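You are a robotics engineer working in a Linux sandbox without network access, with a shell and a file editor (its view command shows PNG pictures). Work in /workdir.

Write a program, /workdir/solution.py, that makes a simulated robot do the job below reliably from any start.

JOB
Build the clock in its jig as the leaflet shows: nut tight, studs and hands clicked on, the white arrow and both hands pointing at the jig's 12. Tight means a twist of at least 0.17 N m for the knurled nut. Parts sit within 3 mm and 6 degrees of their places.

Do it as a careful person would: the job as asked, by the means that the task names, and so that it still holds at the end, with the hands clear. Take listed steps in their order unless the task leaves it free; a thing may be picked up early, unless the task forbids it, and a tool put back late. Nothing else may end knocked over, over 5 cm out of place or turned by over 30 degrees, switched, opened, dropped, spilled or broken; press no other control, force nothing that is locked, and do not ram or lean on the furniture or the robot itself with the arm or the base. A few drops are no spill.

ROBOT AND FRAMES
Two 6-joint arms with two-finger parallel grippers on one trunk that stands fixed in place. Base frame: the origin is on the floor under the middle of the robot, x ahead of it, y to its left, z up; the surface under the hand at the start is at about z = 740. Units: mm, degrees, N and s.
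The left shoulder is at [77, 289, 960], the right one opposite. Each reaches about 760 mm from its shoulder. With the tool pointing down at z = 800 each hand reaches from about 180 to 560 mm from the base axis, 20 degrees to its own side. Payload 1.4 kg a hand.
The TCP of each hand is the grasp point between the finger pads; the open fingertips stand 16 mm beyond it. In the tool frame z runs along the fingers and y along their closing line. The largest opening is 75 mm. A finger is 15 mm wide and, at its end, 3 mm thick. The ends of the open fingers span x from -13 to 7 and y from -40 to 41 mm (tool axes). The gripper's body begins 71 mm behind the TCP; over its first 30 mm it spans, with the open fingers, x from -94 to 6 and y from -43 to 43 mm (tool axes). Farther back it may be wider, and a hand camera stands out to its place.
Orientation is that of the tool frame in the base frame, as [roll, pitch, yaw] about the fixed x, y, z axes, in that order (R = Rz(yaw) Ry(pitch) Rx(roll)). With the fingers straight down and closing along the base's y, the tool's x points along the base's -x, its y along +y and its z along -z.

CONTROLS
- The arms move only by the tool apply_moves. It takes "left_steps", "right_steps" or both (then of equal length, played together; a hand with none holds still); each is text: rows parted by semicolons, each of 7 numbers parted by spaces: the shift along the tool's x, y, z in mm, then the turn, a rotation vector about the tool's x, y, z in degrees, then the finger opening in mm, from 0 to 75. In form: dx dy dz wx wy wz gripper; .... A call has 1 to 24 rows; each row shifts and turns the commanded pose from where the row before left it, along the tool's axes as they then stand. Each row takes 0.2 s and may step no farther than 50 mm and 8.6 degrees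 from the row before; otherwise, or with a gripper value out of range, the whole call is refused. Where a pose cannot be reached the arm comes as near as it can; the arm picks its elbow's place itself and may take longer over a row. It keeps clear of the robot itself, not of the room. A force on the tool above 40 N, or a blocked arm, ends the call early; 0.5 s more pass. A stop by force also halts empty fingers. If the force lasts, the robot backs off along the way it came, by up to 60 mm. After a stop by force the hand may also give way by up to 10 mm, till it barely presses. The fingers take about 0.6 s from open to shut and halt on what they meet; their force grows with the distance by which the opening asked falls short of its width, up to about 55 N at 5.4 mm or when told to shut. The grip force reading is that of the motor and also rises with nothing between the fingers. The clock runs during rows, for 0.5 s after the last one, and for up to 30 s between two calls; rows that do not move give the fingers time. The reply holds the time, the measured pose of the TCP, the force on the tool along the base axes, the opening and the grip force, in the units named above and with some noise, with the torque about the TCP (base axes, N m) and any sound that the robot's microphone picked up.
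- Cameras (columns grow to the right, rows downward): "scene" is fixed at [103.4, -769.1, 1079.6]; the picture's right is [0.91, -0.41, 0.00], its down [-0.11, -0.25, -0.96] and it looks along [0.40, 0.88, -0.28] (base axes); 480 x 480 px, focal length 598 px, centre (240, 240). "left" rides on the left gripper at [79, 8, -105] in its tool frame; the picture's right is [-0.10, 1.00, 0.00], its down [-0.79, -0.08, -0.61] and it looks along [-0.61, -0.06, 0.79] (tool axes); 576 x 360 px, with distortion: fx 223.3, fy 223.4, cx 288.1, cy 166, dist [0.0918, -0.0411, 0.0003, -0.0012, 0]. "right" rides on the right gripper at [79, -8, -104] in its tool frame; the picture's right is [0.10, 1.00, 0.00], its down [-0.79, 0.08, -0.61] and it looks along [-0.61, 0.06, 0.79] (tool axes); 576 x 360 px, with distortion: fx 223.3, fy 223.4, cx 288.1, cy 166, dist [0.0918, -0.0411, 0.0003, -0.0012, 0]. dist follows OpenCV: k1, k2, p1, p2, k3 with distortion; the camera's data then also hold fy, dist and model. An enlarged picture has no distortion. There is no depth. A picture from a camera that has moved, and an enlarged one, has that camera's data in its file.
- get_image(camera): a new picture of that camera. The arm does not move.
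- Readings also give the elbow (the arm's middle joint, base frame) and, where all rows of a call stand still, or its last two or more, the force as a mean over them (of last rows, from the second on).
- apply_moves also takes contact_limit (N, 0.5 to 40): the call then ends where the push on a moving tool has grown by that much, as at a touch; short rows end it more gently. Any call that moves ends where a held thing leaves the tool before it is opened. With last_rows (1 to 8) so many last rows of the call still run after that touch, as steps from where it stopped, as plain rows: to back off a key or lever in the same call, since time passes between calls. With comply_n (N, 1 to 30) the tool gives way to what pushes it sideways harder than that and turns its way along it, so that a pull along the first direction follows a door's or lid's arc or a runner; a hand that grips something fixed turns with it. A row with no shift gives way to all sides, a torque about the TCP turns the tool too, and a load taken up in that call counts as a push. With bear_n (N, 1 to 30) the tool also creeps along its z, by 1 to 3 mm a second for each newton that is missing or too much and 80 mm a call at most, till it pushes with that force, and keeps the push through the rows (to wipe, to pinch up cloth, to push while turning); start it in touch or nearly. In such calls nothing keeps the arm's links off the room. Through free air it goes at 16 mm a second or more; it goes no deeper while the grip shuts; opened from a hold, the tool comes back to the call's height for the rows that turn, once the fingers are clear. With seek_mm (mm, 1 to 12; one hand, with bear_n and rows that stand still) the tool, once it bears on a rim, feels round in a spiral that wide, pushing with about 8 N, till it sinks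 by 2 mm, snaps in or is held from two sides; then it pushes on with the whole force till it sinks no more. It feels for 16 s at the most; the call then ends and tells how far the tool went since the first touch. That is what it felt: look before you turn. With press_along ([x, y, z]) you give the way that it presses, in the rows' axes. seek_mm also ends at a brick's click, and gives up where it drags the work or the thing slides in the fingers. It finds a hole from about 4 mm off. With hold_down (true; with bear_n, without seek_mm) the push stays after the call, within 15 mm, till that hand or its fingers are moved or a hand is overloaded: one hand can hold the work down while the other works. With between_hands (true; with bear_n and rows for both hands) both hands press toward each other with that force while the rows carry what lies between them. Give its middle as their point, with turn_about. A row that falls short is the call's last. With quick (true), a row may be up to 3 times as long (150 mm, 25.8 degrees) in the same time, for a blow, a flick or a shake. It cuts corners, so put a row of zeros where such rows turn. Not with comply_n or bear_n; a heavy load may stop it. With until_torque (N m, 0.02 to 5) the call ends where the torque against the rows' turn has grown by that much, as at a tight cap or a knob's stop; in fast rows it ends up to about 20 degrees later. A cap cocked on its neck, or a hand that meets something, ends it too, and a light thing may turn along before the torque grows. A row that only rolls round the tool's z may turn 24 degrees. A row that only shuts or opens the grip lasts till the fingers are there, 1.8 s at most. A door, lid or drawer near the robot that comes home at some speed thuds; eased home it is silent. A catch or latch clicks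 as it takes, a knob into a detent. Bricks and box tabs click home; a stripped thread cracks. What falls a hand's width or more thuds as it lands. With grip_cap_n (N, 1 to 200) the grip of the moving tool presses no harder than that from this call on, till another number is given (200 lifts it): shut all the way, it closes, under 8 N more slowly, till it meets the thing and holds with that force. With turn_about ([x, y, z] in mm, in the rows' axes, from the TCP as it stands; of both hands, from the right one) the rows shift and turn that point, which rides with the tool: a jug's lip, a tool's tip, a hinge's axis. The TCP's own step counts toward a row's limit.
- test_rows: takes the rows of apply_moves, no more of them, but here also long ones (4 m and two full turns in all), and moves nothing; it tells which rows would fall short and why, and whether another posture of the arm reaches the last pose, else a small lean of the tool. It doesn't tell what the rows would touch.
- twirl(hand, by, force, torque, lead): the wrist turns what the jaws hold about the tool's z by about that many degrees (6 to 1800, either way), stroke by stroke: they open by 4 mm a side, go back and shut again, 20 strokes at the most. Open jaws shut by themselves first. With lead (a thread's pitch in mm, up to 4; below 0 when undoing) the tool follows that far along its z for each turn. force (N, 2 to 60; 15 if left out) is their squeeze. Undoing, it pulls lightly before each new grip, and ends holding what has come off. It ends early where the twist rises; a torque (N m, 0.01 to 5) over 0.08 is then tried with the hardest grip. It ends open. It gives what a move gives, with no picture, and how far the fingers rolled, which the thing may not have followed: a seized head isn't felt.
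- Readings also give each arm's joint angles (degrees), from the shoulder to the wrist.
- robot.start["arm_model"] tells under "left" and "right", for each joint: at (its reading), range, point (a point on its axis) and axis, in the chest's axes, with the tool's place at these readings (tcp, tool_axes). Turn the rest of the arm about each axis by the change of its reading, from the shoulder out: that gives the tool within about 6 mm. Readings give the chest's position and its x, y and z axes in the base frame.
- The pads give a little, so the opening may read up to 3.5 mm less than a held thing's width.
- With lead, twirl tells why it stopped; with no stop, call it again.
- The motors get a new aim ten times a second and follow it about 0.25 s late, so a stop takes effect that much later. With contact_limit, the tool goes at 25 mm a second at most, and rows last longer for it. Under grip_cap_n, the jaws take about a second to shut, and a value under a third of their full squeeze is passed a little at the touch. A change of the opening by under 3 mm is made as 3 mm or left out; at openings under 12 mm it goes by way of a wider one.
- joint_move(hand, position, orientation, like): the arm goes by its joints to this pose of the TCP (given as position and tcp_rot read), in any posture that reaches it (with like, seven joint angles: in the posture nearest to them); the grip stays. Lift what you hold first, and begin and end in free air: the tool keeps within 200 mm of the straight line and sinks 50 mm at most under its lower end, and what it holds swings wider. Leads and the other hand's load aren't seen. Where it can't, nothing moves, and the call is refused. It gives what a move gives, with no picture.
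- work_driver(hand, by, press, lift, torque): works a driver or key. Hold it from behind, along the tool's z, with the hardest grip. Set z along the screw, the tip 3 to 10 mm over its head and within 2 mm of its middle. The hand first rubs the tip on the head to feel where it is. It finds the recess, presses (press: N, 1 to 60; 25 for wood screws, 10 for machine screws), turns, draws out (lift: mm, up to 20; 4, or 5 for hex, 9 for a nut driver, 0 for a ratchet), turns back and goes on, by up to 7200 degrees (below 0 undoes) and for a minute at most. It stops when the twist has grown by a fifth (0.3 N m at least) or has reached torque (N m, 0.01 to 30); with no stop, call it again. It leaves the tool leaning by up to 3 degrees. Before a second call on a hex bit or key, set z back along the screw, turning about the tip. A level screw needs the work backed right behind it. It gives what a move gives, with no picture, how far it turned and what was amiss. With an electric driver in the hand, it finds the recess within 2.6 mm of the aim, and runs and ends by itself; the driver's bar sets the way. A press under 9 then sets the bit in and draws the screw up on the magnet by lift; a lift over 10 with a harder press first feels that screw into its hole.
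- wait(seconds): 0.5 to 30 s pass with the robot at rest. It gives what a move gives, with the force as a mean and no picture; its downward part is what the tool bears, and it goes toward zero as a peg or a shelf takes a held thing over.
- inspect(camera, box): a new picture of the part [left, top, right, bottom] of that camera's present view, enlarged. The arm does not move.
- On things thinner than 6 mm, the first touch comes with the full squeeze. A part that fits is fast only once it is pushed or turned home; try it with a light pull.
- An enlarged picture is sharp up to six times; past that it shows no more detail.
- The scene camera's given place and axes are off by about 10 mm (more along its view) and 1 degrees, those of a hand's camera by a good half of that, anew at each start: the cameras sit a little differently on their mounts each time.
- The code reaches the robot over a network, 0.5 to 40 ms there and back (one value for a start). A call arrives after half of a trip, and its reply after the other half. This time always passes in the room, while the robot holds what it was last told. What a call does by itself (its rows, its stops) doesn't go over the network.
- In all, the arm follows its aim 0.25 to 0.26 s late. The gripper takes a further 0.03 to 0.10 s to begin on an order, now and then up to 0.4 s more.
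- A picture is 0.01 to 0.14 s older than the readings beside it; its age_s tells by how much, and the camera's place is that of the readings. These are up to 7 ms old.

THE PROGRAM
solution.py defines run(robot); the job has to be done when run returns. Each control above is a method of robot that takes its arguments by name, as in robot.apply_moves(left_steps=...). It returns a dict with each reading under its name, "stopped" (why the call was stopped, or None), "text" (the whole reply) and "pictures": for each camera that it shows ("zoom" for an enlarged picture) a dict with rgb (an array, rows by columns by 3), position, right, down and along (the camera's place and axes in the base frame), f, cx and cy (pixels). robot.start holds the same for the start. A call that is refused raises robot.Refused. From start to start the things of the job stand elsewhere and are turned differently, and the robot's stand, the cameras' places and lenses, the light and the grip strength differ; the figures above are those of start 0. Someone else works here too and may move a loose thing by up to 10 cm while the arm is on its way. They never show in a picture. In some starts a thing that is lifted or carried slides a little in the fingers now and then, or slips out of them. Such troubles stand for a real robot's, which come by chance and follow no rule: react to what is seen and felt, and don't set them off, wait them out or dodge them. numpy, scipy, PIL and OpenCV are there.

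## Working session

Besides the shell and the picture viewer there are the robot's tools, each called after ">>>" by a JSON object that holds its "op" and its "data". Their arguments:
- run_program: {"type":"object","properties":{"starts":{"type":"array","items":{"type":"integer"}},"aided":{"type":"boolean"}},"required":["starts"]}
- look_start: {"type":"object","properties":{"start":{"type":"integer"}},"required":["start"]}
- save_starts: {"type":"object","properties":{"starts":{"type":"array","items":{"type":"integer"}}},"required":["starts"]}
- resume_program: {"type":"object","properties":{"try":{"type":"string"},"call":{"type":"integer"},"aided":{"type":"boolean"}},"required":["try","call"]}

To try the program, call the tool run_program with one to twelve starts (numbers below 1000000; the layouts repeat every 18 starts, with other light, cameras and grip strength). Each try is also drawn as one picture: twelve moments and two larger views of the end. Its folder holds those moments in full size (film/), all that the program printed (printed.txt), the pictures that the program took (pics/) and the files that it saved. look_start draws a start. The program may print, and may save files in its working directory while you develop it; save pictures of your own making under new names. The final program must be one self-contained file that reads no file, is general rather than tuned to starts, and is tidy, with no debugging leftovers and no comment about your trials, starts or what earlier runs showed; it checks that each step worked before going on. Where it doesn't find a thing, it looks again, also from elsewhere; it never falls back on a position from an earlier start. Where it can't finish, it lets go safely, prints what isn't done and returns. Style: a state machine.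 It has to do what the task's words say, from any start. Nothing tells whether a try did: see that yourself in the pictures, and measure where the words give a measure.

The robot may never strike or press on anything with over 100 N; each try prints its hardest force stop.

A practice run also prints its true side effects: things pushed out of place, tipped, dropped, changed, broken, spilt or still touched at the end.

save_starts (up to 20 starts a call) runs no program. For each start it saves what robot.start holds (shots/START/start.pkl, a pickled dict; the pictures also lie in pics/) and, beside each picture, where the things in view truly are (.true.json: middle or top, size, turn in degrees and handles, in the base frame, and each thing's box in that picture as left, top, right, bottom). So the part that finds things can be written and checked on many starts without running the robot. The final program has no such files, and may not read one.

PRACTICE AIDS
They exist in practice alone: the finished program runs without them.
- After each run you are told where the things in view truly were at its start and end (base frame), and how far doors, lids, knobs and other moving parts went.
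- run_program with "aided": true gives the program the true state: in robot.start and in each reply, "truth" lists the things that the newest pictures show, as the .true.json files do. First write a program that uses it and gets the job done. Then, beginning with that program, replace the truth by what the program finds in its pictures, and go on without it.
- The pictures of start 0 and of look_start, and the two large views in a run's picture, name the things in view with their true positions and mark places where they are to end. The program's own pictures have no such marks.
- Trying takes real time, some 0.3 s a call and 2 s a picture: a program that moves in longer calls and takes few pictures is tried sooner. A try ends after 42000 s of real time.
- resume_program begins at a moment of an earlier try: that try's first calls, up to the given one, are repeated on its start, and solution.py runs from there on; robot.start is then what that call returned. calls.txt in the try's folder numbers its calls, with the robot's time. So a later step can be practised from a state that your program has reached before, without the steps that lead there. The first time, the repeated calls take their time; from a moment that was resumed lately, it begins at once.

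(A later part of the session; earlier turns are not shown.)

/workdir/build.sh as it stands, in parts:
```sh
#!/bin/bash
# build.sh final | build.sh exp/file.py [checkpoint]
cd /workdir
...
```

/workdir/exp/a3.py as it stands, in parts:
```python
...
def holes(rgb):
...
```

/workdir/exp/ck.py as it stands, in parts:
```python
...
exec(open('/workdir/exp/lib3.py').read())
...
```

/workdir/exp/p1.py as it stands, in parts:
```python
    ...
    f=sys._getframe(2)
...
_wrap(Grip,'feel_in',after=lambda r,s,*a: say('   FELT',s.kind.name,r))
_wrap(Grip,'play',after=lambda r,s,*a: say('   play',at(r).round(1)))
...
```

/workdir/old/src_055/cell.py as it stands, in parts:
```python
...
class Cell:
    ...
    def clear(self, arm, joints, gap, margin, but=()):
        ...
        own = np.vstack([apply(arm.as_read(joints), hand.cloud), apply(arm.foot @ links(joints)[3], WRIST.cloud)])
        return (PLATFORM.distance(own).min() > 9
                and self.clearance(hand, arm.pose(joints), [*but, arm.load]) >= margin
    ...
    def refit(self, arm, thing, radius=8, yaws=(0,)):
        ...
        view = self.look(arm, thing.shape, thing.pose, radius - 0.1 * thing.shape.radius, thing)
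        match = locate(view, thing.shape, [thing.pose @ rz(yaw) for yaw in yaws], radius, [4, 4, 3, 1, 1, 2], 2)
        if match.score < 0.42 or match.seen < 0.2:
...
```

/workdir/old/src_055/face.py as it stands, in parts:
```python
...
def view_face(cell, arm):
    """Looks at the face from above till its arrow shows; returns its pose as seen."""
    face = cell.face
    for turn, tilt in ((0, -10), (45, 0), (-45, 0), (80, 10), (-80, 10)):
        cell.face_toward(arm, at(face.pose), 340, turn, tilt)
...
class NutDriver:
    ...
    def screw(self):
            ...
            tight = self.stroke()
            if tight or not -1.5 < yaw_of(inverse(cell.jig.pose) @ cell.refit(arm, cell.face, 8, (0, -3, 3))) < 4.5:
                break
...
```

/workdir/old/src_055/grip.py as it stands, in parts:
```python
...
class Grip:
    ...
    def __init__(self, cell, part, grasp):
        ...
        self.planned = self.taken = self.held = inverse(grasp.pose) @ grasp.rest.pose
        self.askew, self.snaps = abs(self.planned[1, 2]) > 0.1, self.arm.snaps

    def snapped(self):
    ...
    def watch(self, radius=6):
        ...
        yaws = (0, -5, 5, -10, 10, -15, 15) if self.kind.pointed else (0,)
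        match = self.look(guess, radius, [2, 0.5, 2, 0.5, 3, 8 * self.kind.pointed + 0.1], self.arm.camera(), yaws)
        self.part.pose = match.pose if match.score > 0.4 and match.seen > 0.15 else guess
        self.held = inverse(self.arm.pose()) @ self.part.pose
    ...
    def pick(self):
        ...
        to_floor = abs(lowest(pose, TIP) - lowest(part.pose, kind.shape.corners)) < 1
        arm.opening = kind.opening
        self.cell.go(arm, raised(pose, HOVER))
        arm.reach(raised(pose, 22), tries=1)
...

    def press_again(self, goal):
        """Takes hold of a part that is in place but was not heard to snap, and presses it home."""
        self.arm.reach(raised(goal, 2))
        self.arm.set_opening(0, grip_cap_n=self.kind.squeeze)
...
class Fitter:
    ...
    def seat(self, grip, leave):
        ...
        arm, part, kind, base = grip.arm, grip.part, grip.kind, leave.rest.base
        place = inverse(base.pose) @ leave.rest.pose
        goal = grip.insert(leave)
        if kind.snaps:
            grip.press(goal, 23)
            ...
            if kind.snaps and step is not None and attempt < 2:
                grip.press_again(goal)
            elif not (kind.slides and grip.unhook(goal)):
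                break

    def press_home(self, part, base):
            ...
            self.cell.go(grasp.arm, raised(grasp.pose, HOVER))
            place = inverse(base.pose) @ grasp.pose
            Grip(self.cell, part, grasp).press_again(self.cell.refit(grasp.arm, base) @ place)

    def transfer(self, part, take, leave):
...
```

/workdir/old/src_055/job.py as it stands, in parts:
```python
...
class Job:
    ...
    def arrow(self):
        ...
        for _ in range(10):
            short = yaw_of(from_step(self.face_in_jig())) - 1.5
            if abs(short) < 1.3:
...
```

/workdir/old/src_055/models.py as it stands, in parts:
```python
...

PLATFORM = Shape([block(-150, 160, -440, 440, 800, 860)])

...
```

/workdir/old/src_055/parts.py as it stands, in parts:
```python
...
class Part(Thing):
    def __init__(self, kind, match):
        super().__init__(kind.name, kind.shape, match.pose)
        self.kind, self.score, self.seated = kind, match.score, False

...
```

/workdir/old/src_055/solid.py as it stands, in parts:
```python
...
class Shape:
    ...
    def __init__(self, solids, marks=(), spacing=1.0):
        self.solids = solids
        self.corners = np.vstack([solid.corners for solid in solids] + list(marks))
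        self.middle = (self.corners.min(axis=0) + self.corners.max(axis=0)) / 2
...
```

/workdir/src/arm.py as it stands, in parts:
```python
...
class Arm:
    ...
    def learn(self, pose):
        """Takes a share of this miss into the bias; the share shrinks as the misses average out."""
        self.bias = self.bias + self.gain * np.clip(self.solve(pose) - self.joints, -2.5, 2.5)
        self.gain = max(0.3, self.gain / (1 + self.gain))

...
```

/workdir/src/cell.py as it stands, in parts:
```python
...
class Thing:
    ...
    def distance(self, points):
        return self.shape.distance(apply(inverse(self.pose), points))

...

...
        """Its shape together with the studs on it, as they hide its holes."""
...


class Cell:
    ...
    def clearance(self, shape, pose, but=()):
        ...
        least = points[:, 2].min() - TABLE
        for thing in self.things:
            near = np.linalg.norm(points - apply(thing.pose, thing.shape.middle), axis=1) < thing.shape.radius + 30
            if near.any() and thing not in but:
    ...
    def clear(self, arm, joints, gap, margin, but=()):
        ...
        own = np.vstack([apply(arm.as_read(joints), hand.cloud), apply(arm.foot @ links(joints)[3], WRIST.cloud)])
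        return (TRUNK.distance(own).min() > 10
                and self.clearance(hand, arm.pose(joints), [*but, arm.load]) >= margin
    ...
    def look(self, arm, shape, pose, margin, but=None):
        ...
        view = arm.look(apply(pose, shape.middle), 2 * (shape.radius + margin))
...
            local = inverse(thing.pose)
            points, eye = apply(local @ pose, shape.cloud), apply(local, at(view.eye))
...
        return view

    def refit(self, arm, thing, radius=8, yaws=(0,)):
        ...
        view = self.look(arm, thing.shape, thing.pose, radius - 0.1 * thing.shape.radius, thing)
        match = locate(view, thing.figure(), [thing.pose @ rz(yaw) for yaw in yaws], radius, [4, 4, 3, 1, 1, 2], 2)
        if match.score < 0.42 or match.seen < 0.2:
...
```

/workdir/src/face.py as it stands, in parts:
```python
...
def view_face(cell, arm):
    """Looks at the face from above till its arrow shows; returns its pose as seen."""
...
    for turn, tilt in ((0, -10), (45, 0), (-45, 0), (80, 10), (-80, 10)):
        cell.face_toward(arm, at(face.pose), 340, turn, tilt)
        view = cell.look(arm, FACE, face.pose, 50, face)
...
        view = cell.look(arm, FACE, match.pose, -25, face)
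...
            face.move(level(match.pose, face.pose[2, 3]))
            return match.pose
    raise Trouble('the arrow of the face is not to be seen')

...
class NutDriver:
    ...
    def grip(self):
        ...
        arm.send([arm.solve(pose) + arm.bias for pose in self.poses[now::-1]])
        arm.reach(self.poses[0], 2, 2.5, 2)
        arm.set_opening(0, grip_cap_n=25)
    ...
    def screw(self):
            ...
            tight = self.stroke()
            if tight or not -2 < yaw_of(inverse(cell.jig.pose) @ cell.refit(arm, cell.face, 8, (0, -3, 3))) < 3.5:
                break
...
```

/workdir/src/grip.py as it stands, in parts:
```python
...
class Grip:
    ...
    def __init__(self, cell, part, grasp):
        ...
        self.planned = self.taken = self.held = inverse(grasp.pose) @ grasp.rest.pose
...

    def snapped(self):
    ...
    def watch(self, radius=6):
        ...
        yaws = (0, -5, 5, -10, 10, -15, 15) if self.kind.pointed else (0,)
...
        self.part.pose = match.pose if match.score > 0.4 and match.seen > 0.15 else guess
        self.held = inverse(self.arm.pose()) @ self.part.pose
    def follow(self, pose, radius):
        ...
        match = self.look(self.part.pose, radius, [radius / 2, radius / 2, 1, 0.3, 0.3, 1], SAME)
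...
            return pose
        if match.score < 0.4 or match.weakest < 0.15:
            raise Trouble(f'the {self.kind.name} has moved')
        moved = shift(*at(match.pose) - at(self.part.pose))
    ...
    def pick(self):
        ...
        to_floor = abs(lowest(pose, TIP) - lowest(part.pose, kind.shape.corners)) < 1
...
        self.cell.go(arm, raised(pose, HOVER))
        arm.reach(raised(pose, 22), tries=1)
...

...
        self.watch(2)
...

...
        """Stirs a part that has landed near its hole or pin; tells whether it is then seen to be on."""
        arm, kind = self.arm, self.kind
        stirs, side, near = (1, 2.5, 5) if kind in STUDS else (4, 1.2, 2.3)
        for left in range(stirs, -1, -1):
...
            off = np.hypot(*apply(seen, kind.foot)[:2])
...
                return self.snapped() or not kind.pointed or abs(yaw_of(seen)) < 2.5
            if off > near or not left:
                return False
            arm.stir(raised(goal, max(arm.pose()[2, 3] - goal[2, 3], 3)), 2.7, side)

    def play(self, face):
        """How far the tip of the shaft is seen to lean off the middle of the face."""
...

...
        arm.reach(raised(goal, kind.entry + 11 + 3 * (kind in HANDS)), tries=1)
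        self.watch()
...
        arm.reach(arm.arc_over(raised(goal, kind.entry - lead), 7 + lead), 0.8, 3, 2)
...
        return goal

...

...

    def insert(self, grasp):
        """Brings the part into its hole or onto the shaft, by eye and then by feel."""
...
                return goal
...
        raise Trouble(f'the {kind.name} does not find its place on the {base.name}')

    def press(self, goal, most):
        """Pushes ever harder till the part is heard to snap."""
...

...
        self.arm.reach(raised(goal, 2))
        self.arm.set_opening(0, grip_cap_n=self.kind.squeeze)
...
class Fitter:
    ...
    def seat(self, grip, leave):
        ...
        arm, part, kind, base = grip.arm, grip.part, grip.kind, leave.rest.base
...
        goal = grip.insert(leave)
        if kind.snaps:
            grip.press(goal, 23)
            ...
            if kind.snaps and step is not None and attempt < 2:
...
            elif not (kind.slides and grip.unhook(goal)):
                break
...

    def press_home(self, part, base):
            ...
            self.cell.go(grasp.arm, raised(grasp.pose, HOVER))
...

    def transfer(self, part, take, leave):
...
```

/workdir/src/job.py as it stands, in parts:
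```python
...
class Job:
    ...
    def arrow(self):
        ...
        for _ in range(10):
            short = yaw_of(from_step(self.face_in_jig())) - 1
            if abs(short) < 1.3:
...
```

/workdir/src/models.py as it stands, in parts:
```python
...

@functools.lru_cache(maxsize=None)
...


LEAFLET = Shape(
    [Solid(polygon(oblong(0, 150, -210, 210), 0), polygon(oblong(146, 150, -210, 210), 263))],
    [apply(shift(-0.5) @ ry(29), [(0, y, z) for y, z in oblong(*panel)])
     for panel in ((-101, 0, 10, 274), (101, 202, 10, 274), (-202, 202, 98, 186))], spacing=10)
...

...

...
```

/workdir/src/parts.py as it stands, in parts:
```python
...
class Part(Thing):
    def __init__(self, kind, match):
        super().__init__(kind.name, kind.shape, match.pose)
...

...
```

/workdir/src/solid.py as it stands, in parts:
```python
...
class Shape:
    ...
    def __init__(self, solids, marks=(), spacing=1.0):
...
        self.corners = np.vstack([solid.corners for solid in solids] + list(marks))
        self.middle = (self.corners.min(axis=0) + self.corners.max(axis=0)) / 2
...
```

```bash
cd /workdir && cp -r src old/src_055
cat > exp/e1.py <<'E'
exec(open('/workdir/exp/ed.py').read())
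sub('models',"PLATFORM = Shape([block(-150, 160, -440, 440, 800, 860)])",
"""TRUNK = Shape([block(-150, 160, -440, 440, 800, 864)]
              + [block(20, 108, 255 * b, 345 * b, 864, 1000) for b in BOTH], spacing=100)""")
sub('models',"""LEAFLET = Shape(
""",'''
@functools.lru_cache(maxsize=None)
def studded_face(*studs):
    """The face with these studs on it, each given as its radius, x and y."""
    heads = [cylinder(radius, FACE_TOP, FACE_TOP + 9.7, x, y, 16) for radius, x, y in studs]
    return Shape(FACE.solids + heads, FACE.marks, spacing=4)


LEAFLET = Shape(
''')
sub('solid',"        self.solids = solids\n","        self.solids, self.marks = solids, marks\n")
sub('cell',"PLATFORM.distance(own).min() > 9","TRUNK.distance(own).min() > 10")
sub('cell',"""        return self.shape.distance(apply(inverse(self.pose), points))
""","""        return self.shape.distance(apply(inverse(self.pose), points))

    def studs(self):
        return [thing for thing in self.mounted if thing.shape in (QUARTER_STUD, HOUR_STUD)]

    def figure(self):
        \"\"\"Its shape together with the studs on it, as they hide its holes.\"\"\"
        studs = [(round(stud.shape.corners[0, 0]), *at(inverse(self.pose) @ stud.pose)[:2].round(1))
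                 for stud in self.studs()]
        return studded_face(*studs) if studs else self.shape
""")
between('cell',"        for thing in self.things:\n            local = inverse(thing.pose)","        return view\n","""        others = [thing for thing in self.things if not but or thing not in (but, *but.studs())]
        for thing in others + [Thing('trunk', TRUNK, SAME)]:
            local = inverse(thing.pose)
            points, eye = apply(local @ pose, shape.cloud), apply(local, at(view.eye))
            view.screens += [(solid, thing.pose) for solid in thing.shape.solids if solid.hides(points, eye, 0.6).any()]
""")
sub('cell',"match = locate(view, thing.shape, [thing.pose @ rz(yaw) for yaw in yaws], radius,","match = locate(view, thing.figure(), [thing.pose @ rz(yaw) for yaw in yaws], radius,")
between('face',"    face = cell.face\n    for turn","    raise Trouble('the arrow","""    face, shape = cell.face, cell.face.figure()
    for turn, tilt in ((0, -10), (45, 0), (-45, 0), (80, 10), (-80, 10)):
        cell.face_toward(arm, at(face.pose), 340, turn, tilt)
        view = cell.look(arm, FACE, face.pose, 50, face)
        match = locate(view, shape, [face.pose @ rz(wrap(yaw, 30)) for yaw in range(0, 30, 3)], 110, [10, 10, 5, 3, 3, 3])
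        view = cell.look(arm, FACE, match.pose, -25, face)
        pose, contrast = view.facing(fit(view, shape, match.pose, [5, 5, 5, 3, 3, 3]).pose, ARROW, 30)
        match = best_of([fit(view, shape, match.pose if face.studs() else pose, [5, 5, 5, 3, 3, 3])])
        if match.score > 0.5 and (contrast > 8 or face.studs()):
            face.move(level(match.pose, face.pose[2, 3]))
            return match.pose
""")
sub('face',"not -1.5 < yaw_of(inverse(cell.jig.pose) @ cell.refit(arm, cell.face, 8, (0, -3, 3))) < 4.5","not -2 < yaw_of(inverse(cell.jig.pose) @ cell.refit(arm, cell.face, 8, (0, -3, 3))) < 3.5")
sub('job',"self.face_in_jig())) - 1.5","self.face_in_jig())) - 1")
sub('parts',"self.kind, self.score, self.seated = kind, match.score, False","self.kind, self.score = kind, match.score\n        self.seated = self.balked = False")
# grip
sub('grip',"""        match = self.look(guess, radius, [2, 0.5, 2, 0.5, 3, 8 * self.kind.pointed + 0.1], self.arm.camera(), yaws)
""","""        spread = [2, 0.1 if self.kind in STUDS else 0.5, 2, 0.5, 3, 8 if self.kind.pointed else 0.1]
        match = self.look(guess, radius, spread, self.arm.camera(), yaws)
""")
sub('grip',"""        if match.score < 0.4 or match.weakest < 0.15:
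""","""        if match.seen < 0.3:
            return pose
        if match.score < 0.4 or match.weakest < 0.15:
""")
sub('grip',"""        arm.opening = kind.opening
        self.cell.go(arm, raised(pose, HOVER))""","""        arm.set_opening(kind.opening)
        self.cell.go(arm, raised(pose, HOVER))""")
between('grip',"    def feel_in(","    def play(",'''    def seen_against(self, base):
        """The held part's pose as seen against the place that it was aimed at."""
        self.watch(2)
        return inverse(self.cell.refit(self.arm, base) @ self.place) @ self.part.pose

    def feel_in(self, goal, base):
        """Stirs a part that has landed near its hole or pin; tells whether it is then seen to be on."""
        arm, kind = self.arm, self.kind
        stirs, side, near = (1, 2.5, 5) if kind in STUDS else (4, 1.2, 2.3)
        for left in range(stirs, -1, -1):
            seen = self.seen_against(base)
            off = np.hypot(*apply(seen, kind.foot)[:2])
            if self.snapped() or off < min(4.5, 2 * (kind.home - seen[2, 3])):
                return self.snapped() or not kind.pointed or abs(yaw_of(seen)) < 2.5
            if off > near or not left:
                return False
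            arm.stir(raised(goal, max(arm.pose()[2, 3] - goal[2, 3], 3)), 2.7, side)

''')
between('grip',"    def insert(","    def press(",'''    def land(self, grasp, goal, place):
        """Takes aim from above the last goal and lowers the part onto its place; returns the new goal."""
        arm, kind, lead = self.arm, self.kind, 4 * self.kind.slides
        arm.reach(raised(goal, kind.entry + 11 + 3 * (kind in HANDS)), tries=1)
        self.watch()
        frame = self.cell.refit(arm, grasp.rest.base)
        self.place = self.play(frame) @ place if kind in HANDS else place
        goal = self.placing(grasp, frame @ self.place)
        arm.reach(arm.arc_over(raised(goal, kind.entry - lead), 7 + lead), 0.8, 3, 2)
        arm.lower(goal[2, 3] + kind.entry - (3 if kind is MOVEMENTS else 5 if kind in HANDS else 7))
        return goal

    def take_off(self, goal):
        pose = self.arm.pose()
        self.arm.glide(raised(pose, max(goal[2, 3] + self.kind.entry - pose[2, 3], 0) + 8), 5)

    def touch_off(self, grasp, goal, place):
        """Stands a stud on its peg beside the hole; returns the hole's place as the camera would judge it."""
        base = grasp.rest.base
        goal = self.land(grasp, goal, shift(*-7 * unit(at(place)[:2])) @ place)
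        excess = np.clip(self.seen_against(base)[2, 3] + self.kind.foot[2], -6, 6)
        ray = unit(at(self.part.pose) - at(self.arm.camera())) @ base.pose[:3, :3]
        doubt = ray * ray[2] + 0.2 * UP
        self.take_off(goal)
        return shift(*doubt * excess / doubt[2]) @ place

    def insert(self, grasp):
        """Brings the part into its hole or onto the shaft, by eye and then by feel."""
        kind, base = self.kind, grasp.rest.base
        goal, place = grasp.pose, inverse(base.pose) @ grasp.rest.pose
        self.cell.go(self.arm, raised(goal, kind.entry + 25))
        doubtful = self.part.balked or goal[2, 0] > 0.4     # the camera looks along the peg
        for attempt in range(9):
            if kind in STUDS and attempt == (0 if doubtful else 3):
                place = self.touch_off(grasp, goal, place)
            goal = self.land(grasp, goal, place)
            if self.feel_in(goal, base) if kind.snaps else self.work_in(goal) <= (kind.entry - 5) * kind.slides:
                return goal
            self.take_off(goal)
        raise Trouble(f'the {kind.name} does not find its place on the {base.name}')

''')
sub('grip',"""        self.askew, self.snaps = abs(self.planned[1, 2]) > 0.1, self.arm.snaps
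""","""        self.askew, self.snaps, self.place = abs(self.planned[1, 2]) > 0.1, self.arm.snaps, None
""")
sub('grip','''    def press_again(self, goal):
        """Takes hold of a part that is in place but was not heard to snap, and presses it home."""
''','''    def press_again(self, base, hold):
        """Takes hold of a part that is in place on the base but was not heard to snap, and presses it home."""
        goal = self.cell.refit(self.arm, base) @ hold
''')
sub('grip',"""        place = inverse(base.pose) @ leave.rest.pose
        goal = grip.insert(leave)
""","""        place, hold = inverse(base.pose) @ leave.rest.pose, inverse(base.pose) @ leave.pose
        goal = grip.insert(leave)
""")
sub('grip',"""                grip.press_again(goal)
            elif not (kind.slides and grip.unhook(goal)):
                break
""","""                grip.press_again(base, hold)
            elif not (kind.slides and grip.unhook(goal)):
                break
        part.balked = True
""")
sub('grip',"""            place = inverse(base.pose) @ grasp.pose
            Grip(self.cell, part, grasp).press_again(self.cell.refit(grasp.arm, base) @ place)
""","""            Grip(self.cell, part, grasp).press_again(base, inverse(base.pose) @ grasp.pose)
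""")
sub('exp/p1.py',"""    if f.f_code.co_name=='feel_in':
        L=f.f_locals; e=inverse(r@L['place'])@L['self'].part.pose; say('   SEEN',np.r_[apply(e,L['kind'].foot)[:2],e[2,3]].round(1),'y%.1f'%yaw_of(e) if L['kind'].pointed else '')
_wrap(Cell,'refit',after=_rf)
""","""_wrap(Grip,'seen_against',after=lambda e,s,*a: say('   SEEN',np.r_[apply(e,s.kind.foot)[:2],e[2,3]].round(1),'y%.1f'%yaw_of(e) if s.kind.pointed else ''))
_wrap(Grip,'touch_off',after=lambda r,s,g,goal,place: say('   TOUCH',(at(r)-at(place)).round(1)))
""")
E
python3 exp/e1.py && ./build.sh exp/p1.py && ./lg.sh 055_start2 590 612 | cut -c1-150; ./lg.sh 055_start7 296 330 | cut -c1-150
```

```text
2297 solution.py
0 == checkpoint STATE SURVEY real 0 cpu 1
591 reach l [-0.2 -0.2 0.9] F [-0.5 0.3 0.6] gap 35.8
592 opening 0 l [609. 179.1 812.5] F [-1.15 0.38 0.21] gap 20.4
593 TURN 16 True 0.04
594 opening 36 l [611.8 189. 811.7] F [0.67 -0.14 0.69] gap 35.0
595 see refit FACE 0.85/0.67 [612.8 184.3 782.2] yaw 1.8 lean 0.1
597 reach l [-0.4 0.5 -0.2] F [1.4 -0.6 -0.6] gap 35.0
598 opening 0 l [609.4 180. 810.7] F [1.21 -0.44 -0.05] gap 20.7
599 TURN 16 True 0.04
600 opening 36 l [610.2 189.5 809.9] F [-2.09 -0.38 -0.06] gap 35.0
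601 see refit FACE 0.85/0.70 [612.6 184.5 782.1] yaw 2.1 lean 0.1
604 reach l [3.2 -1.3 8.3] F [-0.5 0.1 0.4] gap 35.0
605 opening 0 l [610.9 178.9 819.3] F [-1.73 0.81 0.59] gap 4.2
605 PRINT TIGHTEN: the fingers missed the nut.
607 opening 16 l [610.9 178.7 819.5] F [0.12 0.29 0.] gap 16.2
0 == checkpoint STATE SURVEY real 0 cpu 1
299 recognise movement True 0.80/0.72/0.77 [626.8 -36.8 744.6] y155 l1.7
299 plan movement [626.8 -36.8 744.6] y-204 l0 r@[627. -37. 745.] h25 t34 > r@[403. 135. 740.] h50 t35 > l@[403. 135. 740.] h-110 t10 > l@[552. 194. 7
299 LEG movement l2 r@[627. -37. 745.] h25 t34 > r@[403. 135. 740.] h50 t35 
302 reach r [0.6 1.6 6.1] F [-5.2 -2.5 -0.8] gap 21.8
303 see look MOVEMENT 0.62/0.68 [625.7 -34.4 745.1] yaw 155.6 lean 1.5
306 reach r [3.1 1.2 -1.9] F [-2.1 -0.8 0.8] gap 21.8
307 see look MOVEMENT 0.52/0.65 [627.3 -37.5 746.1] yaw 156.1 lean 1.5
310 reach r [-2.1 -0.8 -3.] F [-2.2 -1.3 0.2] gap 21.8
311 see look MOVEMENT 0.30/0.73 [627.3 -40.7 745.1] yaw 155.4 lean 1.7
311 PRINT Trying again: the movement has moved.
313 opening 22 r [622.6 -40.8 783.4] F [2.77 1.5 1.42] gap 21.8
314 plan movement [627.3 -37.5 746.1] y-204 l0 r@[627. -37. 746.] h-5 t38 > r@[402. 139. 740.] h50 t40 > l@[402. 139. 740.] h-80 t10 > l@[552. 194. 76
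317 recognise movement True 0.73/0.57/0.84 [618.8 -47.2 746.6] y164 l2.1
317 plan movement [618.8 -47.2 746.6] y-196 l0 r@[619. -47. 747.] h3 t33 > r@[402. 139. 740.] h50 t35 > l@[402. 139. 740.] h-80 t10 > l@[552. 194. 762
317 LEG movement l2 r@[619. -47. 747.] h3 t33 > r@[402. 139. 740.] h50 t35 
320 reach r [-1.8 -0.3 -8.5] F [-1.1 -0.2 -1.1] gap 22.2
321 see look MOVEMENT 0.69/0.84 [619.6 -47.7 747.5] yaw 163.5 lean 1.9
324 reach r [3.6 -0. 1.3] F [6. 3.3 -1.3] gap 22.2
325 see look MOVEMENT 0.26/0.90 [620.1 -49.1 747.7] yaw 163.8 lean 2.1
325 PRINT Trying again: the movement has moved.
327 opening 22 r [617.1 -49.5 785.3] F [-0.79 -0.28 -0.08] gap 22.2
328 plan movement [619.6 -47.7 747.5] y-196 l0 r@[620. -48. 747.] h43 t34 > r@[403. 135. 740.] h60 t35 > l@[403. 135. 740.] h-110 t10 > l@[552. 194. 7
```

```bash
cd /workdir && cat > exp/e1.py <<'E'
exec(open('/workdir/exp/ed.py').read())
sub('arm',"""        self.bias = self.bias + self.gain * np.clip(self.solve(pose) - self.joints, -2.5, 2.5)
""","""        miss = self.solve(pose) - self.joints
        self.bias = self.bias + self.gain * miss / max(1, np.abs(miss).max() / 2.5)
""")
sub('face',"arm.reach(self.poses[0], 2, 2.5, 2)","arm.reach(self.poses[0], 2, 2.5)")
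E
python3 exp/e1.py; cat > exp/u4.py <<'E'
exec(open('/workdir/exp/ck.py').read())
ims=[]
for r in '0136':
    run='055_start'+r
    cks=sorted(int(f.split('_')[-1][:-4]) for f in glob.glob('/workdir/runs/%s/ck_*.pkl'%run))
    call=[int(l.split()[0]) for l in open('/workdir/runs/%s/log.txt'%run) if 'face is not where' in l][0]
    job=load('%s/ck_%d'%(run,max(c for c in cks if c<call))); cell=job.cell; S=seen(run)
    for c in [c for c in S if c<=call and S[c][1]=='FACE'][-2:]:
        v=unpack(S[c][4]); arm=v.arm; arm.look=lambda *a: v
        t=time.time(); p=cell.refit(arm,cell.face)
        m=fit(v,cell.face.figure(),p,[4,4,3,1,1,2])
        print(run,c,len(cell.face.studs()),'%.2f %.2f'%(m.score,m.seen),to_step(inverse(S[c][2])@p),'%.1fs'%(time.time()-t))
    ims.append(draw(v,[(cell.face.figure(),p)]))
sheet(ims,2)
E
python3 exp/u4.py
```

```text
055_start0 1426 11 0.83 0.41 [ 0.04 -0.22 -0.18  0.08 -0.05  0.19] 0.1s
055_start0 1431 11 0.82 0.40 [-0.04 -0.13 -0.13  0.   -0.09  0.08] 0.1s
055_start1 1430 11 0.83 0.48 [-0.18 -0.21 -0.14  0.15 -0.19  0.07] 0.1s
055_start1 1435 11 0.84 0.46 [-0.11 -0.3  -0.14  0.19 -0.13  0.06] 0.1s
055_start3 1586 10 0.82 0.45 [ 0.27 -0.13 -0.09  0.13  0.16 -0.24] 0.1s
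055_start3 1589 10 0.81 0.44 [ 0.11 -0.08 -0.03  0.06  0.05 -0.22] 0.1s
055_start6 1313 11 0.85 0.50 [-0.03 -0.07 -0.12 -0.02 -0.14  0.04] 0.1s
055_start6 1394 11 0.83 0.44 [-0.18  0.07 -0.19 -0.11 -0.23 -0.06] 0.1s
```

View /workdir/view/a.png

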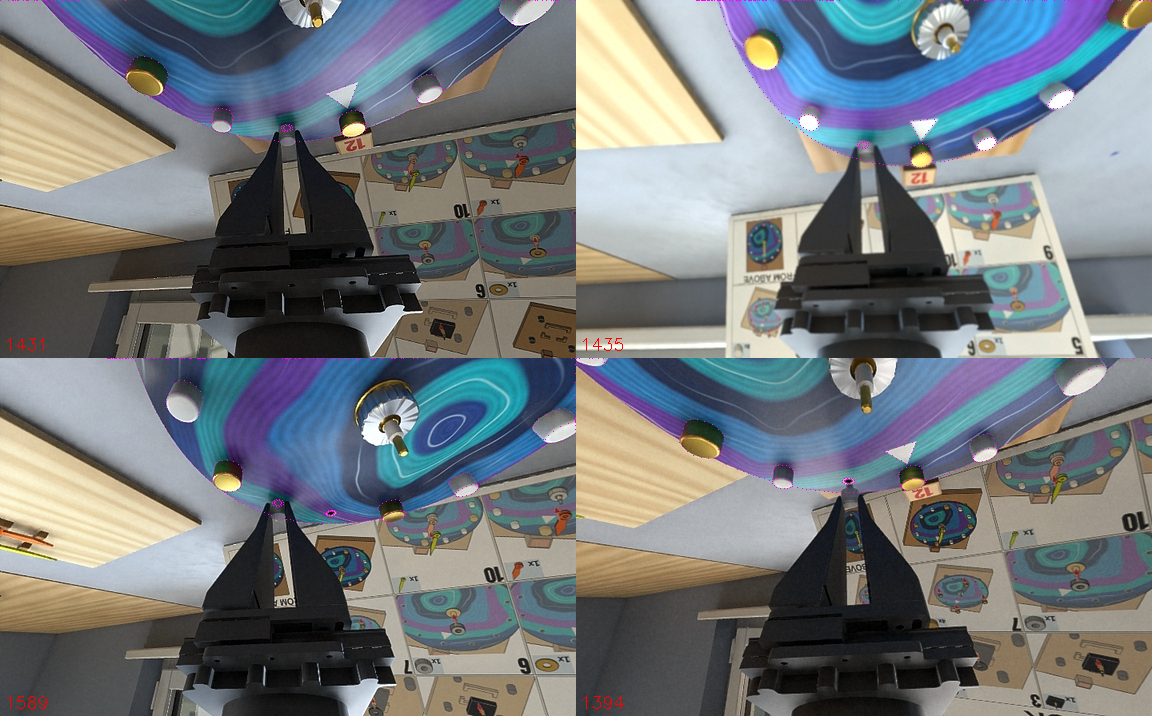

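```bash
cd /workdir && ./build.sh exp/p1.py
```

```text
2298 solution.py
```

>>> {"op": "run_program", "data": {"starts": [9,10,11,12,13,14,15,16,17]}}

```text
start 9: the program ran to its end; ended at 995 s after 1252 calls; force stops 0; side effects: none; picture: runs/057_start9/film.png
truly, at the start (base frame, mm): clock jig middle [525.0, 245.0, 764.0], turned -54.0 degrees; clock movement middle [662.0, -6.0, 774.0], turned 99.0 degrees; rubber gasket middle [453.0, -160.0, 759.0], turned -90.0 degrees; poured clock face middle [515.0, 573.0, 782.0], turned -66.0 degrees; brass washer middle [388.0, -160.0, 758.0], turned -90.0 degrees; knurled nut middle [573.0, -56.0, 754.0], turned -42.0 degrees; quarter stud middle [322.0, 50.0, 748.0], turned 104.0 degrees; hour stud middle [415.0, -16.0, 759.0], turned -90.0 degrees; hour stud middle [504.0, -66.0, 755.0], turned 178.0 degrees; quarter stud middle [311.0, -87.0, 748.0], turned -147.0 degrees; hour stud middle [509.0, 75.0, 746.0], turned -61.0 degrees; hour stud middle [334.0, -1.0, 746.0], turned -148.0 degrees; quarter stud middle [415.0, -60.0, 759.0], turned -90.0 degrees; hour stud middle [459.0, -104.0, 759.0], turned -90.0 degrees; hour stud middle [430.0, 73.0, 746.0], turned -58.0 degrees; quarter stud middle [508.0, -24.0, 757.0], turned -134.0 degrees
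truly, at the end (base frame, mm): clock jig middle [577.0, 256.0, 764.0], turned -56.0 degrees; clock movement middle [576.0, 255.0, 790.0], turned -56.0 degrees; rubber gasket middle [579.0, 256.0, 791.0], turned -19.0 degrees; poured clock face middle [515.0, 573.0, 782.0], turned -66.0 degrees; brass washer middle [388.0, -160.0, 758.0], turned -90.0 degrees; knurled nut middle [573.0, -56.0, 754.0], turned -42.0 degrees; quarter stud middle [322.0, 50.0, 748.0], turned 104.0 degrees; hour stud middle [415.0, -16.0, 759.0], turned -90.0 degrees; hour stud middle [504.0, -68.0, 755.0], turned -97.0 degrees; quarter stud middle [311.0, -87.0, 748.0], turned -147.0 degrees; hour stud middle [509.0, 75.0, 746.0], turned -61.0 degrees; hour stud middle [334.0, -1.0, 746.0], turned -148.0 degrees; quarter stud middle [415.0, -60.0, 759.0], turned -90.0 degrees; hour stud middle [459.0, -104.0, 759.0], turned -90.0 degrees; hour stud middle [430.0, 73.0, 746.0], turned -58.0 degrees; quarter stud middle [508.0, -24.0, 757.0], turned -134.0 degrees

start 10: the program ran to its end; ended at 4101 s after 2721 calls; force stops 0; side effects: ck stud on the floor; picture: runs/057_start10/film.png
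truly, at the start (base frame, mm): clock jig middle [573.0, 199.0, 764.0], turned 8.0 degrees; clock movement middle [656.0, -8.0, 775.0], turned 23.0 degrees; rubber gasket middle [453.0, -210.0, 759.0], turned -90.0 degrees; poured clock face middle [515.0, 531.0, 782.0], turned -61.0 degrees; brass washer middle [388.0, -210.0, 758.0], turned -90.0 degrees; knurled nut middle [603.0, -110.0, 754.0], turned -90.0 degrees; quarter stud middle [355.0, 72.0, 748.0], turned 134.0 degrees; hour stud middle [415.0, -66.0, 759.0], turned -90.0 degrees; hour stud middle [495.0, -121.0, 755.0], turned -103.0 degrees; quarter stud middle [371.0, -154.0, 759.0], turned -90.0 degrees; hour stud middle [412.0, 67.0, 746.0], turned -7.0 degrees; hour stud middle [318.0, -64.0, 746.0], turned -126.0 degrees; quarter stud middle [415.0, -110.0, 759.0], turned -90.0 degrees; hour stud middle [459.0, -154.0, 759.0], turned -90.0 degrees; hour stud middle [419.0, 7.0, 755.0], turned 90.0 degrees; quarter stud middle [486.0, -78.0, 757.0], turned -110.0 degrees
truly, at the end (base frame, mm): clock jig middle [572.0, 199.0, 764.0], turned 8.0 degrees; clock movement middle [572.0, 197.0, 790.0], turned 8.0 degrees; rubber gasket middle [573.0, 190.0, 780.0], turned -46.0 degrees; poured clock face middle [572.0, 189.0, 785.0], turned 8.0 degrees; brass washer middle [573.0, 190.0, 789.0], turned -137.0 degrees; knurled nut middle [573.0, 190.0, 795.0], turned -58.0 degrees; quarter stud middle [489.0, 177.0, 790.0], turned 158.0 degrees; hour stud middle [520.0, 255.0, 790.0], turned -52.0 degrees; hour stud middle [624.0, 123.0, 790.0], turned 84.0 degrees; quarter stud middle [584.0, 106.0, 790.0], turned -68.0 degrees; hour stud middle [506.0, 137.0, 790.0], turned 22.0 degrees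; hour stud middle [119.0, 550.0, 6.0], turned -170.0 degrees; quarter stud middle [560.0, 272.0, 790.0], turned -45.0 degrees; hour stud middle [604.0, 267.0, 790.0], turned -48.0 degrees; hour stud middle [494.0, 221.0, 790.0], turned 124.0 degrees; quarter stud middle [655.0, 201.0, 790.0], turned -77.0 degrees

start 11: the program ran to its end; ended at 4326 s after 2773 calls; force stops 0; side effects: none; picture: runs/057_start11/film.png
truly, at the start (base frame, mm): clock jig middle [418.0, 140.0, 764.0], turned -90.0 degrees; clock movement middle [440.0, -55.0, 777.0], turned -9.0 degrees; rubber gasket middle [313.0, -276.0, 759.0], turned -89.0 degrees; poured clock face middle [369.0, 503.0, 782.0], turned -93.0 degrees; brass washer middle [248.0, -278.0, 758.0], turned -89.0 degrees; knurled nut middle [415.0, -147.0, 754.0], turned -13.0 degrees; quarter stud middle [200.0, -62.0, 757.0], turned -65.0 degrees; hour stud middle [272.0, -133.0, 759.0], turned -89.0 degrees; hour stud middle [317.0, -176.0, 759.0], turned -89.0 degrees; quarter stud middle [193.0, -254.0, 748.0], turned 29.0 degrees; hour stud middle [290.0, -27.0, 746.0], turned 146.0 degrees; hour stud middle [192.0, 46.0, 746.0], turned 169.0 degrees; quarter stud middle [273.0, -177.0, 759.0], turned -89.0 degrees; hour stud middle [318.0, -220.0, 759.0], turned -89.0 degrees; hour stud middle [274.0, 19.0, 746.0], turned -139.0 degrees; quarter stud middle [316.0, -132.0, 759.0], turned -89.0 degrees
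truly, at the end (base frame, mm): clock jig middle [418.0, 140.0, 764.0], turned -90.0 degrees; clock movement middle [415.0, 140.0, 790.0], turned -90.0 degrees; rubber gasket middle [407.0, 140.0, 780.0], turned -73.0 degrees; poured clock face middle [408.0, 139.0, 785.0], turned -90.0 degrees; brass washer middle [408.0, 139.0, 789.0], turned 62.0 degrees; knurled nut middle [407.0, 140.0, 795.0], turned -10.0 degrees; quarter stud middle [408.0, 223.0, 790.0], turned -64.0 degrees; hour stud middle [450.0, 212.0, 790.0], turned -27.0 degrees; hour stud middle [336.0, 97.0, 790.0], turned -59.0 degrees; quarter stud middle [492.0, 140.0, 790.0], turned 87.0 degrees; hour stud middle [481.0, 182.0, 790.0], turned 123.0 degrees; hour stud middle [335.0, 181.0, 790.0], turned 57.0 degrees; quarter stud middle [324.0, 139.0, 790.0], turned -47.0 degrees; hour stud middle [366.0, 66.0, 790.0], turned -58.0 degrees; hour stud middle [450.0, 67.0, 790.0], turned -74.0 degrees; quarter stud middle [409.0, 55.0, 790.0], turned -78.0 degrees

start 12: the program ran to its end; ended at 3587 s after 2548 calls; force stops 0; side effects: none; picture: runs/057_start12/film.png
truly, at the start (base frame, mm): clock jig middle [522.0, 188.0, 764.0], turned -19.0 degrees; clock movement middle [623.0, -180.0, 772.0], turned 102.0 degrees; rubber gasket middle [403.0, -210.0, 759.0], turned -90.0 degrees; poured clock face middle [426.0, 534.0, 782.0], turned -63.0 degrees; brass washer middle [338.0, -210.0, 758.0], turned -90.0 degrees; knurled nut middle [504.0, -86.0, 754.0], turned 149.0 degrees; quarter stud middle [281.0, -12.0, 748.0], turned -104.0 degrees; hour stud middle [365.0, -66.0, 759.0], turned -90.0 degrees; hour stud middle [438.0, -116.0, 755.0],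 turned -65.0 degrees; quarter stud middle [262.0, -188.0, 748.0], turned -66.0 degrees; hour stud middle [407.0, 30.0, 746.0], turned 129.0 degrees; hour stud middle [321.0, -66.0, 759.0], turned -90.0 degrees; quarter stud middle [365.0, -110.0, 759.0], turned -90.0 degrees; hour stud middle [409.0, -154.0, 759.0], turned -90.0 degrees; hour stud middle [379.0, 8.0, 755.0], turned 14.0 degrees; quarter stud middle [409.0, -66.0, 759.0], turned -90.0 degrees
truly, at the end (base frame, mm): clock jig middle [522.0, 189.0, 764.0], turned -19.0 degrees; clock movement middle [521.0, 186.0, 790.0], turned -19.0 degrees; rubber gasket middle [518.0, 179.0, 780.0], turned -49.0 degrees; poured clock face middle [518.0, 179.0, 785.0], turned -19.0 degrees; brass washer middle [518.0, 179.0, 789.0], turned 31.0 degrees; knurled nut middle [518.0, 179.0, 795.0], turned -174.0 degrees; quarter stud middle [546.0, 258.0, 790.0], turned -61.0 degrees; hour stud middle [502.0, 261.0, 790.0], turned 60.0 degrees; quarter stud middle [598.0, 152.0, 790.0], turned -48.0 degrees; hour stud middle [601.0, 195.0, 790.0], turned -38.0 degrees; hour stud middle [436.0, 163.0, 790.0], turned -54.0 degrees; quarter stud middle [439.0, 206.0, 790.0], turned -52.0 degrees; hour stud middle [574.0, 116.0, 790.0], turned -61.0 degrees; hour stud middle [455.0, 124.0, 790.0], turned 101.0 degrees; quarter stud middle [491.0, 99.0, 790.0], turned 180.0 degrees; hour stud middle [463.0, 242.0, 790.0], turned 89.0 degrees

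start 13: the program ran to its end; ended at 667 s after 896 calls; force stops 0; side effects: none; picture: runs/057_start13/film.png
truly, at the start (base frame, mm): clock jig middle [419.0, 174.0, 764.0], turned 176.0 degrees; clock movement middle [411.0, -9.0, 773.0], turned -158.0 degrees; rubber gasket middle [303.0, -260.0, 759.0], turned -90.0 degrees; poured clock face middle [359.0, 504.0, 782.0], turned -75.0 degrees; brass washer middle [238.0, -260.0, 758.0], turned -90.0 degrees; knurled nut middle [426.0, -143.0, 754.0], turned 20.0 degrees; quarter stud middle [173.0, -74.0, 748.0], turned 154.0 degrees; hour stud middle [265.0, -116.0, 759.0], turned -90.0 degrees; hour stud middle [360.0, -162.0, 755.0], turned -13.0 degrees; quarter stud middle [167.0, -232.0, 748.0], turned 111.0 degrees; hour stud middle [315.0, -2.0, 746.0], turned -114.0 degrees; hour stud middle [221.0, -116.0, 759.0], turned -90.0 degrees; quarter stud middle [265.0, -160.0, 759.0], turned -90.0 degrees; hour stud middle [309.0, -204.0, 759.0], turned -90.0 degrees; hour stud middle [235.0, 65.0, 746.0], turned 4.0 degrees; quarter stud middle [333.0, -112.0, 757.0], turned 80.0 degrees
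truly, at the end (base frame, mm): clock jig middle [419.0, 174.0, 764.0], turned 176.0 degrees; clock movement middle [419.0, 176.0, 790.0], turned 176.0 degrees; rubber gasket middle [419.0, 185.0, 780.0], turned -50.0 degrees; poured clock face middle [359.0, 504.0, 782.0], turned -75.0 degrees; brass washer middle [238.0, -260.0, 758.0], turned -90.0 degrees; knurled nut middle [426.0, -143.0, 754.0], turned 20.0 degrees; quarter stud middle [173.0, -74.0, 748.0], turned 154.0 degrees; hour stud middle [265.0, -116.0, 759.0], turned -90.0 degrees; hour stud middle [360.0, -159.0, 755.0], turned 71.0 degrees; quarter stud middle [167.0, -232.0, 748.0], turned 111.0 degrees; hour stud middle [315.0, -2.0, 746.0], turned -114.0 degrees; hour stud middle [221.0, -116.0, 759.0], turned -90.0 degrees; quarter stud middle [265.0, -160.0, 759.0], turned -90.0 degrees; hour stud middle [309.0, -204.0, 759.0], turned -90.0 degrees; hour stud middle [235.0, 65.0, 746.0], turned 4.0 degrees; quarter stud middle [333.0, -112.0, 757.0], turned 80.0 degrees

start 14: the program ran to its end; ended at 2776 s after 1813 calls; force stops 0; side effects: none; picture: runs/057_start14/film.png
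truly, at the start (base frame, mm): clock jig middle [517.0, 330.0, 764.0], turned 179.0 degrees; clock movement middle [645.0, 42.0, 777.0], turned -175.0 degrees; rubber gasket middle [450.0, -117.0, 759.0], turned -92.0 degrees; poured clock face middle [507.0, 616.0, 782.0], turned -70.0 degrees; brass washer middle [385.0, -114.0, 758.0], turned -92.0 degrees; knurled nut middle [582.0, -7.0, 754.0], turned -107.0 degrees; quarter stud middle [356.0, 127.0, 748.0], turned 5.0 degrees; hour stud middle [418.0, 29.0, 759.0], turned -92.0 degrees; hour stud middle [490.0, -34.0, 755.0], turned -39.0 degrees; quarter stud middle [311.0, -65.0, 748.0], turned 23.0 degrees; hour stud middle [486.0, 143.0, 746.0], turned -137.0 degrees; hour stud middle [313.0, 166.0, 746.0], turned -155.0 degrees; quarter stud middle [416.0, -15.0, 759.0], turned -92.0 degrees; hour stud middle [458.0, -61.0, 759.0], turned -92.0 degrees; hour stud middle [378.0, 221.0, 746.0], turned 72.0 degrees; quarter stud middle [492.0, 21.0, 757.0], turned 53.0 degrees
truly, at the end (base frame, mm): clock jig middle [515.0, 330.0, 764.0], turned 179.0 degrees; clock movement middle [515.0, 332.0, 790.0], turned 179.0 degrees; rubber gasket middle [515.0, 339.0, 780.0], turned -54.0 degrees; poured clock face middle [515.0, 341.0, 785.0], turned 177.0 degrees; brass washer middle [515.0, 341.0, 789.0], turned -44.0 degrees; knurled nut middle [515.0, 340.0, 795.0], turned -115.0 degrees; quarter stud middle [519.0, 425.0, 790.0], turned 43.0 degrees; hour stud middle [440.0, 302.0, 790.0], turned -53.0 degrees; hour stud middle [585.0, 295.0, 790.0], turned 155.0 degrees; quarter stud middle [599.0, 337.0, 790.0], turned 5.0 degrees; hour stud middle [590.0, 379.0, 790.0], turned -177.0 degrees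; hour stud middle [553.0, 266.0, 790.0], turned -78.0 degrees; quarter stud middle [511.0, 257.0, 790.0], turned -68.0 degrees; hour stud middle [560.0, 411.0, 790.0], turned -46.0 degrees; hour stud middle [469.0, 270.0, 790.0], turned -89.0 degrees; quarter stud middle [431.0, 345.0, 790.0], turned 98.0 degrees

start 15: the program ran to its end; ended at 4879 s after 3570 calls; force stops 0; side effects: ck stud on the floor; picture: runs/057_start15/film.png
truly, at the start (base frame, mm): clock jig middle [468.0, 290.0, 764.0], turned -90.0 degrees; clock movement middle [284.0, 325.0, 768.0], turned -142.0 degrees; rubber gasket middle [359.0, -106.0, 759.0], turned -92.0 degrees; poured clock face middle [441.0, 564.0, 782.0], turned -72.0 degrees; brass washer middle [294.0, -104.0, 758.0], turned -92.0 degrees; knurled nut middle [477.0, -19.0, 754.0], turned 39.0 degrees; quarter stud middle [259.0, 145.0, 748.0], turned -82.0 degrees; hour stud middle [326.0, 39.0, 759.0], turned -92.0 degrees; hour stud middle [422.0, -12.0, 755.0], turned 71.0 degrees; quarter stud middle [279.0, -48.0, 759.0], turned -92.0 degrees; hour stud middle [366.0, 122.0, 746.0], turned 9.0 degrees; hour stud middle [244.0, 26.0, 746.0], turned -171.0 degrees; quarter stud middle [324.0, -5.0, 759.0], turned -92.0 degrees; hour stud middle [392.0, -46.0, 755.0], turned 110.0 degrees; hour stud middle [287.0, 216.0, 746.0], turned 29.0 degrees; quarter stud middle [370.0, 37.0, 759.0], turned -92.0 degrees
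truly, at the end (base frame, mm): clock jig middle [468.0, 290.0, 764.0], turned -90.0 degrees; clock movement middle [466.0, 290.0, 790.0], turned -91.0 degrees; rubber gasket middle [457.0, 290.0, 780.0], turned -42.0 degrees; poured clock face middle [458.0, 291.0, 785.0], turned -89.0 degrees; brass washer middle [458.0, 290.0, 789.0], turned 72.0 degrees; knurled nut middle [458.0, 290.0, 795.0], turned 131.0 degrees; quarter stud middle [374.0, 290.0, 790.0], turned 40.0 degrees; hour stud middle [384.0, 332.0, 790.0], turned -42.0 degrees; hour stud middle [385.0, 248.0, 790.0], turned -27.0 degrees; quarter stud middle [457.0, 375.0, 790.0], turned -26.0 degrees; hour stud middle [530.0, 333.0, 790.0], turned 56.0 degrees; hour stud middle [341.0, 269.0, 8.0], turned 87.0 degrees; quarter stud middle [459.0, 207.0, 790.0], turned -66.0 degrees; hour stud middle [531.0, 249.0, 790.0], turned 59.0 degrees; hour stud middle [499.0, 364.0, 790.0], turned -127.0 degrees; quarter stud middle [542.0, 292.0, 790.0], turned -41.0 degrees

start 16: the program ran to its end; ended at 2829 s after 2306 calls; force stops 0; side effects: none; picture: runs/057_start16/film.png
truly, at the start (base frame, mm): clock jig middle [471.0, 57.0, 764.0], turned 180.0 degrees; clock movement middle [358.0, -423.0, 768.0], turned -74.0 degrees; rubber gasket middle [403.0, -310.0, 759.0], turned -90.0 degrees; poured clock face middle [456.0, 415.0, 782.0], turned -55.0 degrees; brass washer middle [338.0, -310.0, 758.0], turned -90.0 degrees; knurled nut middle [573.0, -209.0, 754.0], turned 103.0 degrees; quarter stud middle [306.0, -41.0, 748.0], turned -27.0 degrees; hour stud middle [365.0, -166.0, 759.0], turned -90.0 degrees; hour stud middle [409.0, -210.0, 759.0],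 turned -90.0 degrees; quarter stud middle [264.0, -233.0, 748.0], turned -67.0 degrees; hour stud middle [434.0, -91.0, 755.0], turned 141.0 degrees; hour stud middle [278.0, -122.0, 746.0], turned 166.0 degrees; quarter stud middle [365.0, -210.0, 759.0], turned -90.0 degrees; hour stud middle [409.0, -254.0, 759.0], turned -90.0 degrees; hour stud middle [316.0, 116.0, 746.0], turned -145.0 degrees; quarter stud middle [409.0, -166.0, 759.0], turned -90.0 degrees
truly, at the end (base frame, mm): clock jig middle [471.0, 57.0, 764.0], turned -180.0 degrees; clock movement middle [470.0, 59.0, 790.0], turned 180.0 degrees; rubber gasket middle [470.0, 67.0, 780.0], turned -35.0 degrees; poured clock face middle [470.0, 68.0, 785.0], turned 180.0 degrees; brass washer middle [470.0, 67.0, 789.0], turned -109.0 degrees; knurled nut middle [470.0, 67.0, 795.0], turned 117.0 degrees; quarter stud middle [386.0, 68.0, 790.0], turned -6.0 degrees; hour stud middle [428.0, -5.0, 790.0], turned -80.0 degrees; hour stud middle [398.0, 110.0, 790.0], turned -60.0 degrees; quarter stud middle [471.0, 152.0, 790.0], turned -15.0 degrees; hour stud middle [512.0, -5.0, 790.0], turned 127.0 degrees; hour stud middle [513.0, 140.0, 790.0], turned -48.0 degrees; quarter stud middle [554.0, 67.0, 790.0], turned -62.0 degrees; hour stud middle [543.0, 25.0, 790.0], turned -61.0 degrees; hour stud middle [543.0, 109.0, 790.0], turned 135.0 degrees; quarter stud middle [470.0, -16.0, 790.0], turned -82.0 degrees

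start 17: the program ran to its end; ended at 3894 s after 2480 calls; force stops 0; side effects: none; picture: runs/057_start17/film.png
truly, at the start (base frame, mm): clock jig middle [568.0, 190.0, 764.0], turned -90.0 degrees; clock movement middle [378.0, 159.0, 768.0], turned 141.0 degrees; rubber gasket middle [453.0, -210.0, 759.0], turned -90.0 degrees; poured clock face middle [524.0, 526.0, 782.0], turned -44.0 degrees; brass washer middle [388.0, -210.0, 758.0], turned -90.0 degrees; knurled nut middle [633.0, -100.0, 754.0], turned 20.0 degrees; quarter stud middle [310.0, -45.0, 748.0], turned 167.0 degrees; hour stud middle [415.0, -66.0, 759.0], turned -90.0 degrees; hour stud middle [459.0, -110.0, 759.0], turned -90.0 degrees; quarter stud middle [330.0, -159.0, 748.0], turned 97.0 degrees; hour stud middle [371.0, -66.0, 759.0], turned -90.0 degrees; quarter stud middle [415.0, -110.0, 759.0], turned -90.0 degrees; hour stud middle [485.0, -155.0, 757.0], turned -90.0 degrees; hour stud middle [436.0, 51.0, 746.0], turned 96.0 degrees; quarter stud middle [495.0, -70.0, 757.0], turned 4.0 degrees; hour stud middle [313.0, 16.0, 746.0], turned 10.0 degrees
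truly, at the end (base frame, mm): clock jig middle [568.0, 190.0, 764.0], turned -90.0 degrees; clock movement middle [565.0, 190.0, 790.0], turned -90.0 degrees; rubber gasket middle [557.0, 190.0, 780.0], turned -21.0 degrees; poured clock face middle [558.0, 191.0, 785.0], turned -91.0 degrees; brass washer middle [557.0, 191.0, 789.0], turned -60.0 degrees; knurled nut middle [557.0, 191.0, 795.0], turned 50.0 degrees; quarter stud middle [556.0, 107.0, 790.0], turned -166.0 degrees; hour stud middle [514.0, 119.0, 790.0], turned -80.0 degrees; hour stud middle [598.0, 117.0, 790.0], turned -84.0 degrees; quarter stud middle [642.0, 189.0, 790.0], turned 177.0 degrees; hour stud middle [517.0, 265.0, 790.0], turned -40.0 degrees; quarter stud middle [560.0, 275.0, 790.0], turned -42.0 degrees; hour stud middle [630.0, 147.0, 790.0], turned 127.0 degrees; hour stud middle [631.0, 231.0, 790.0], turned 47.0 degrees; quarter stud middle [474.0, 193.0, 790.0], turned 33.0 degrees; hour stud middle [486.0, 235.0, 790.0], turned 70.0 degrees
```

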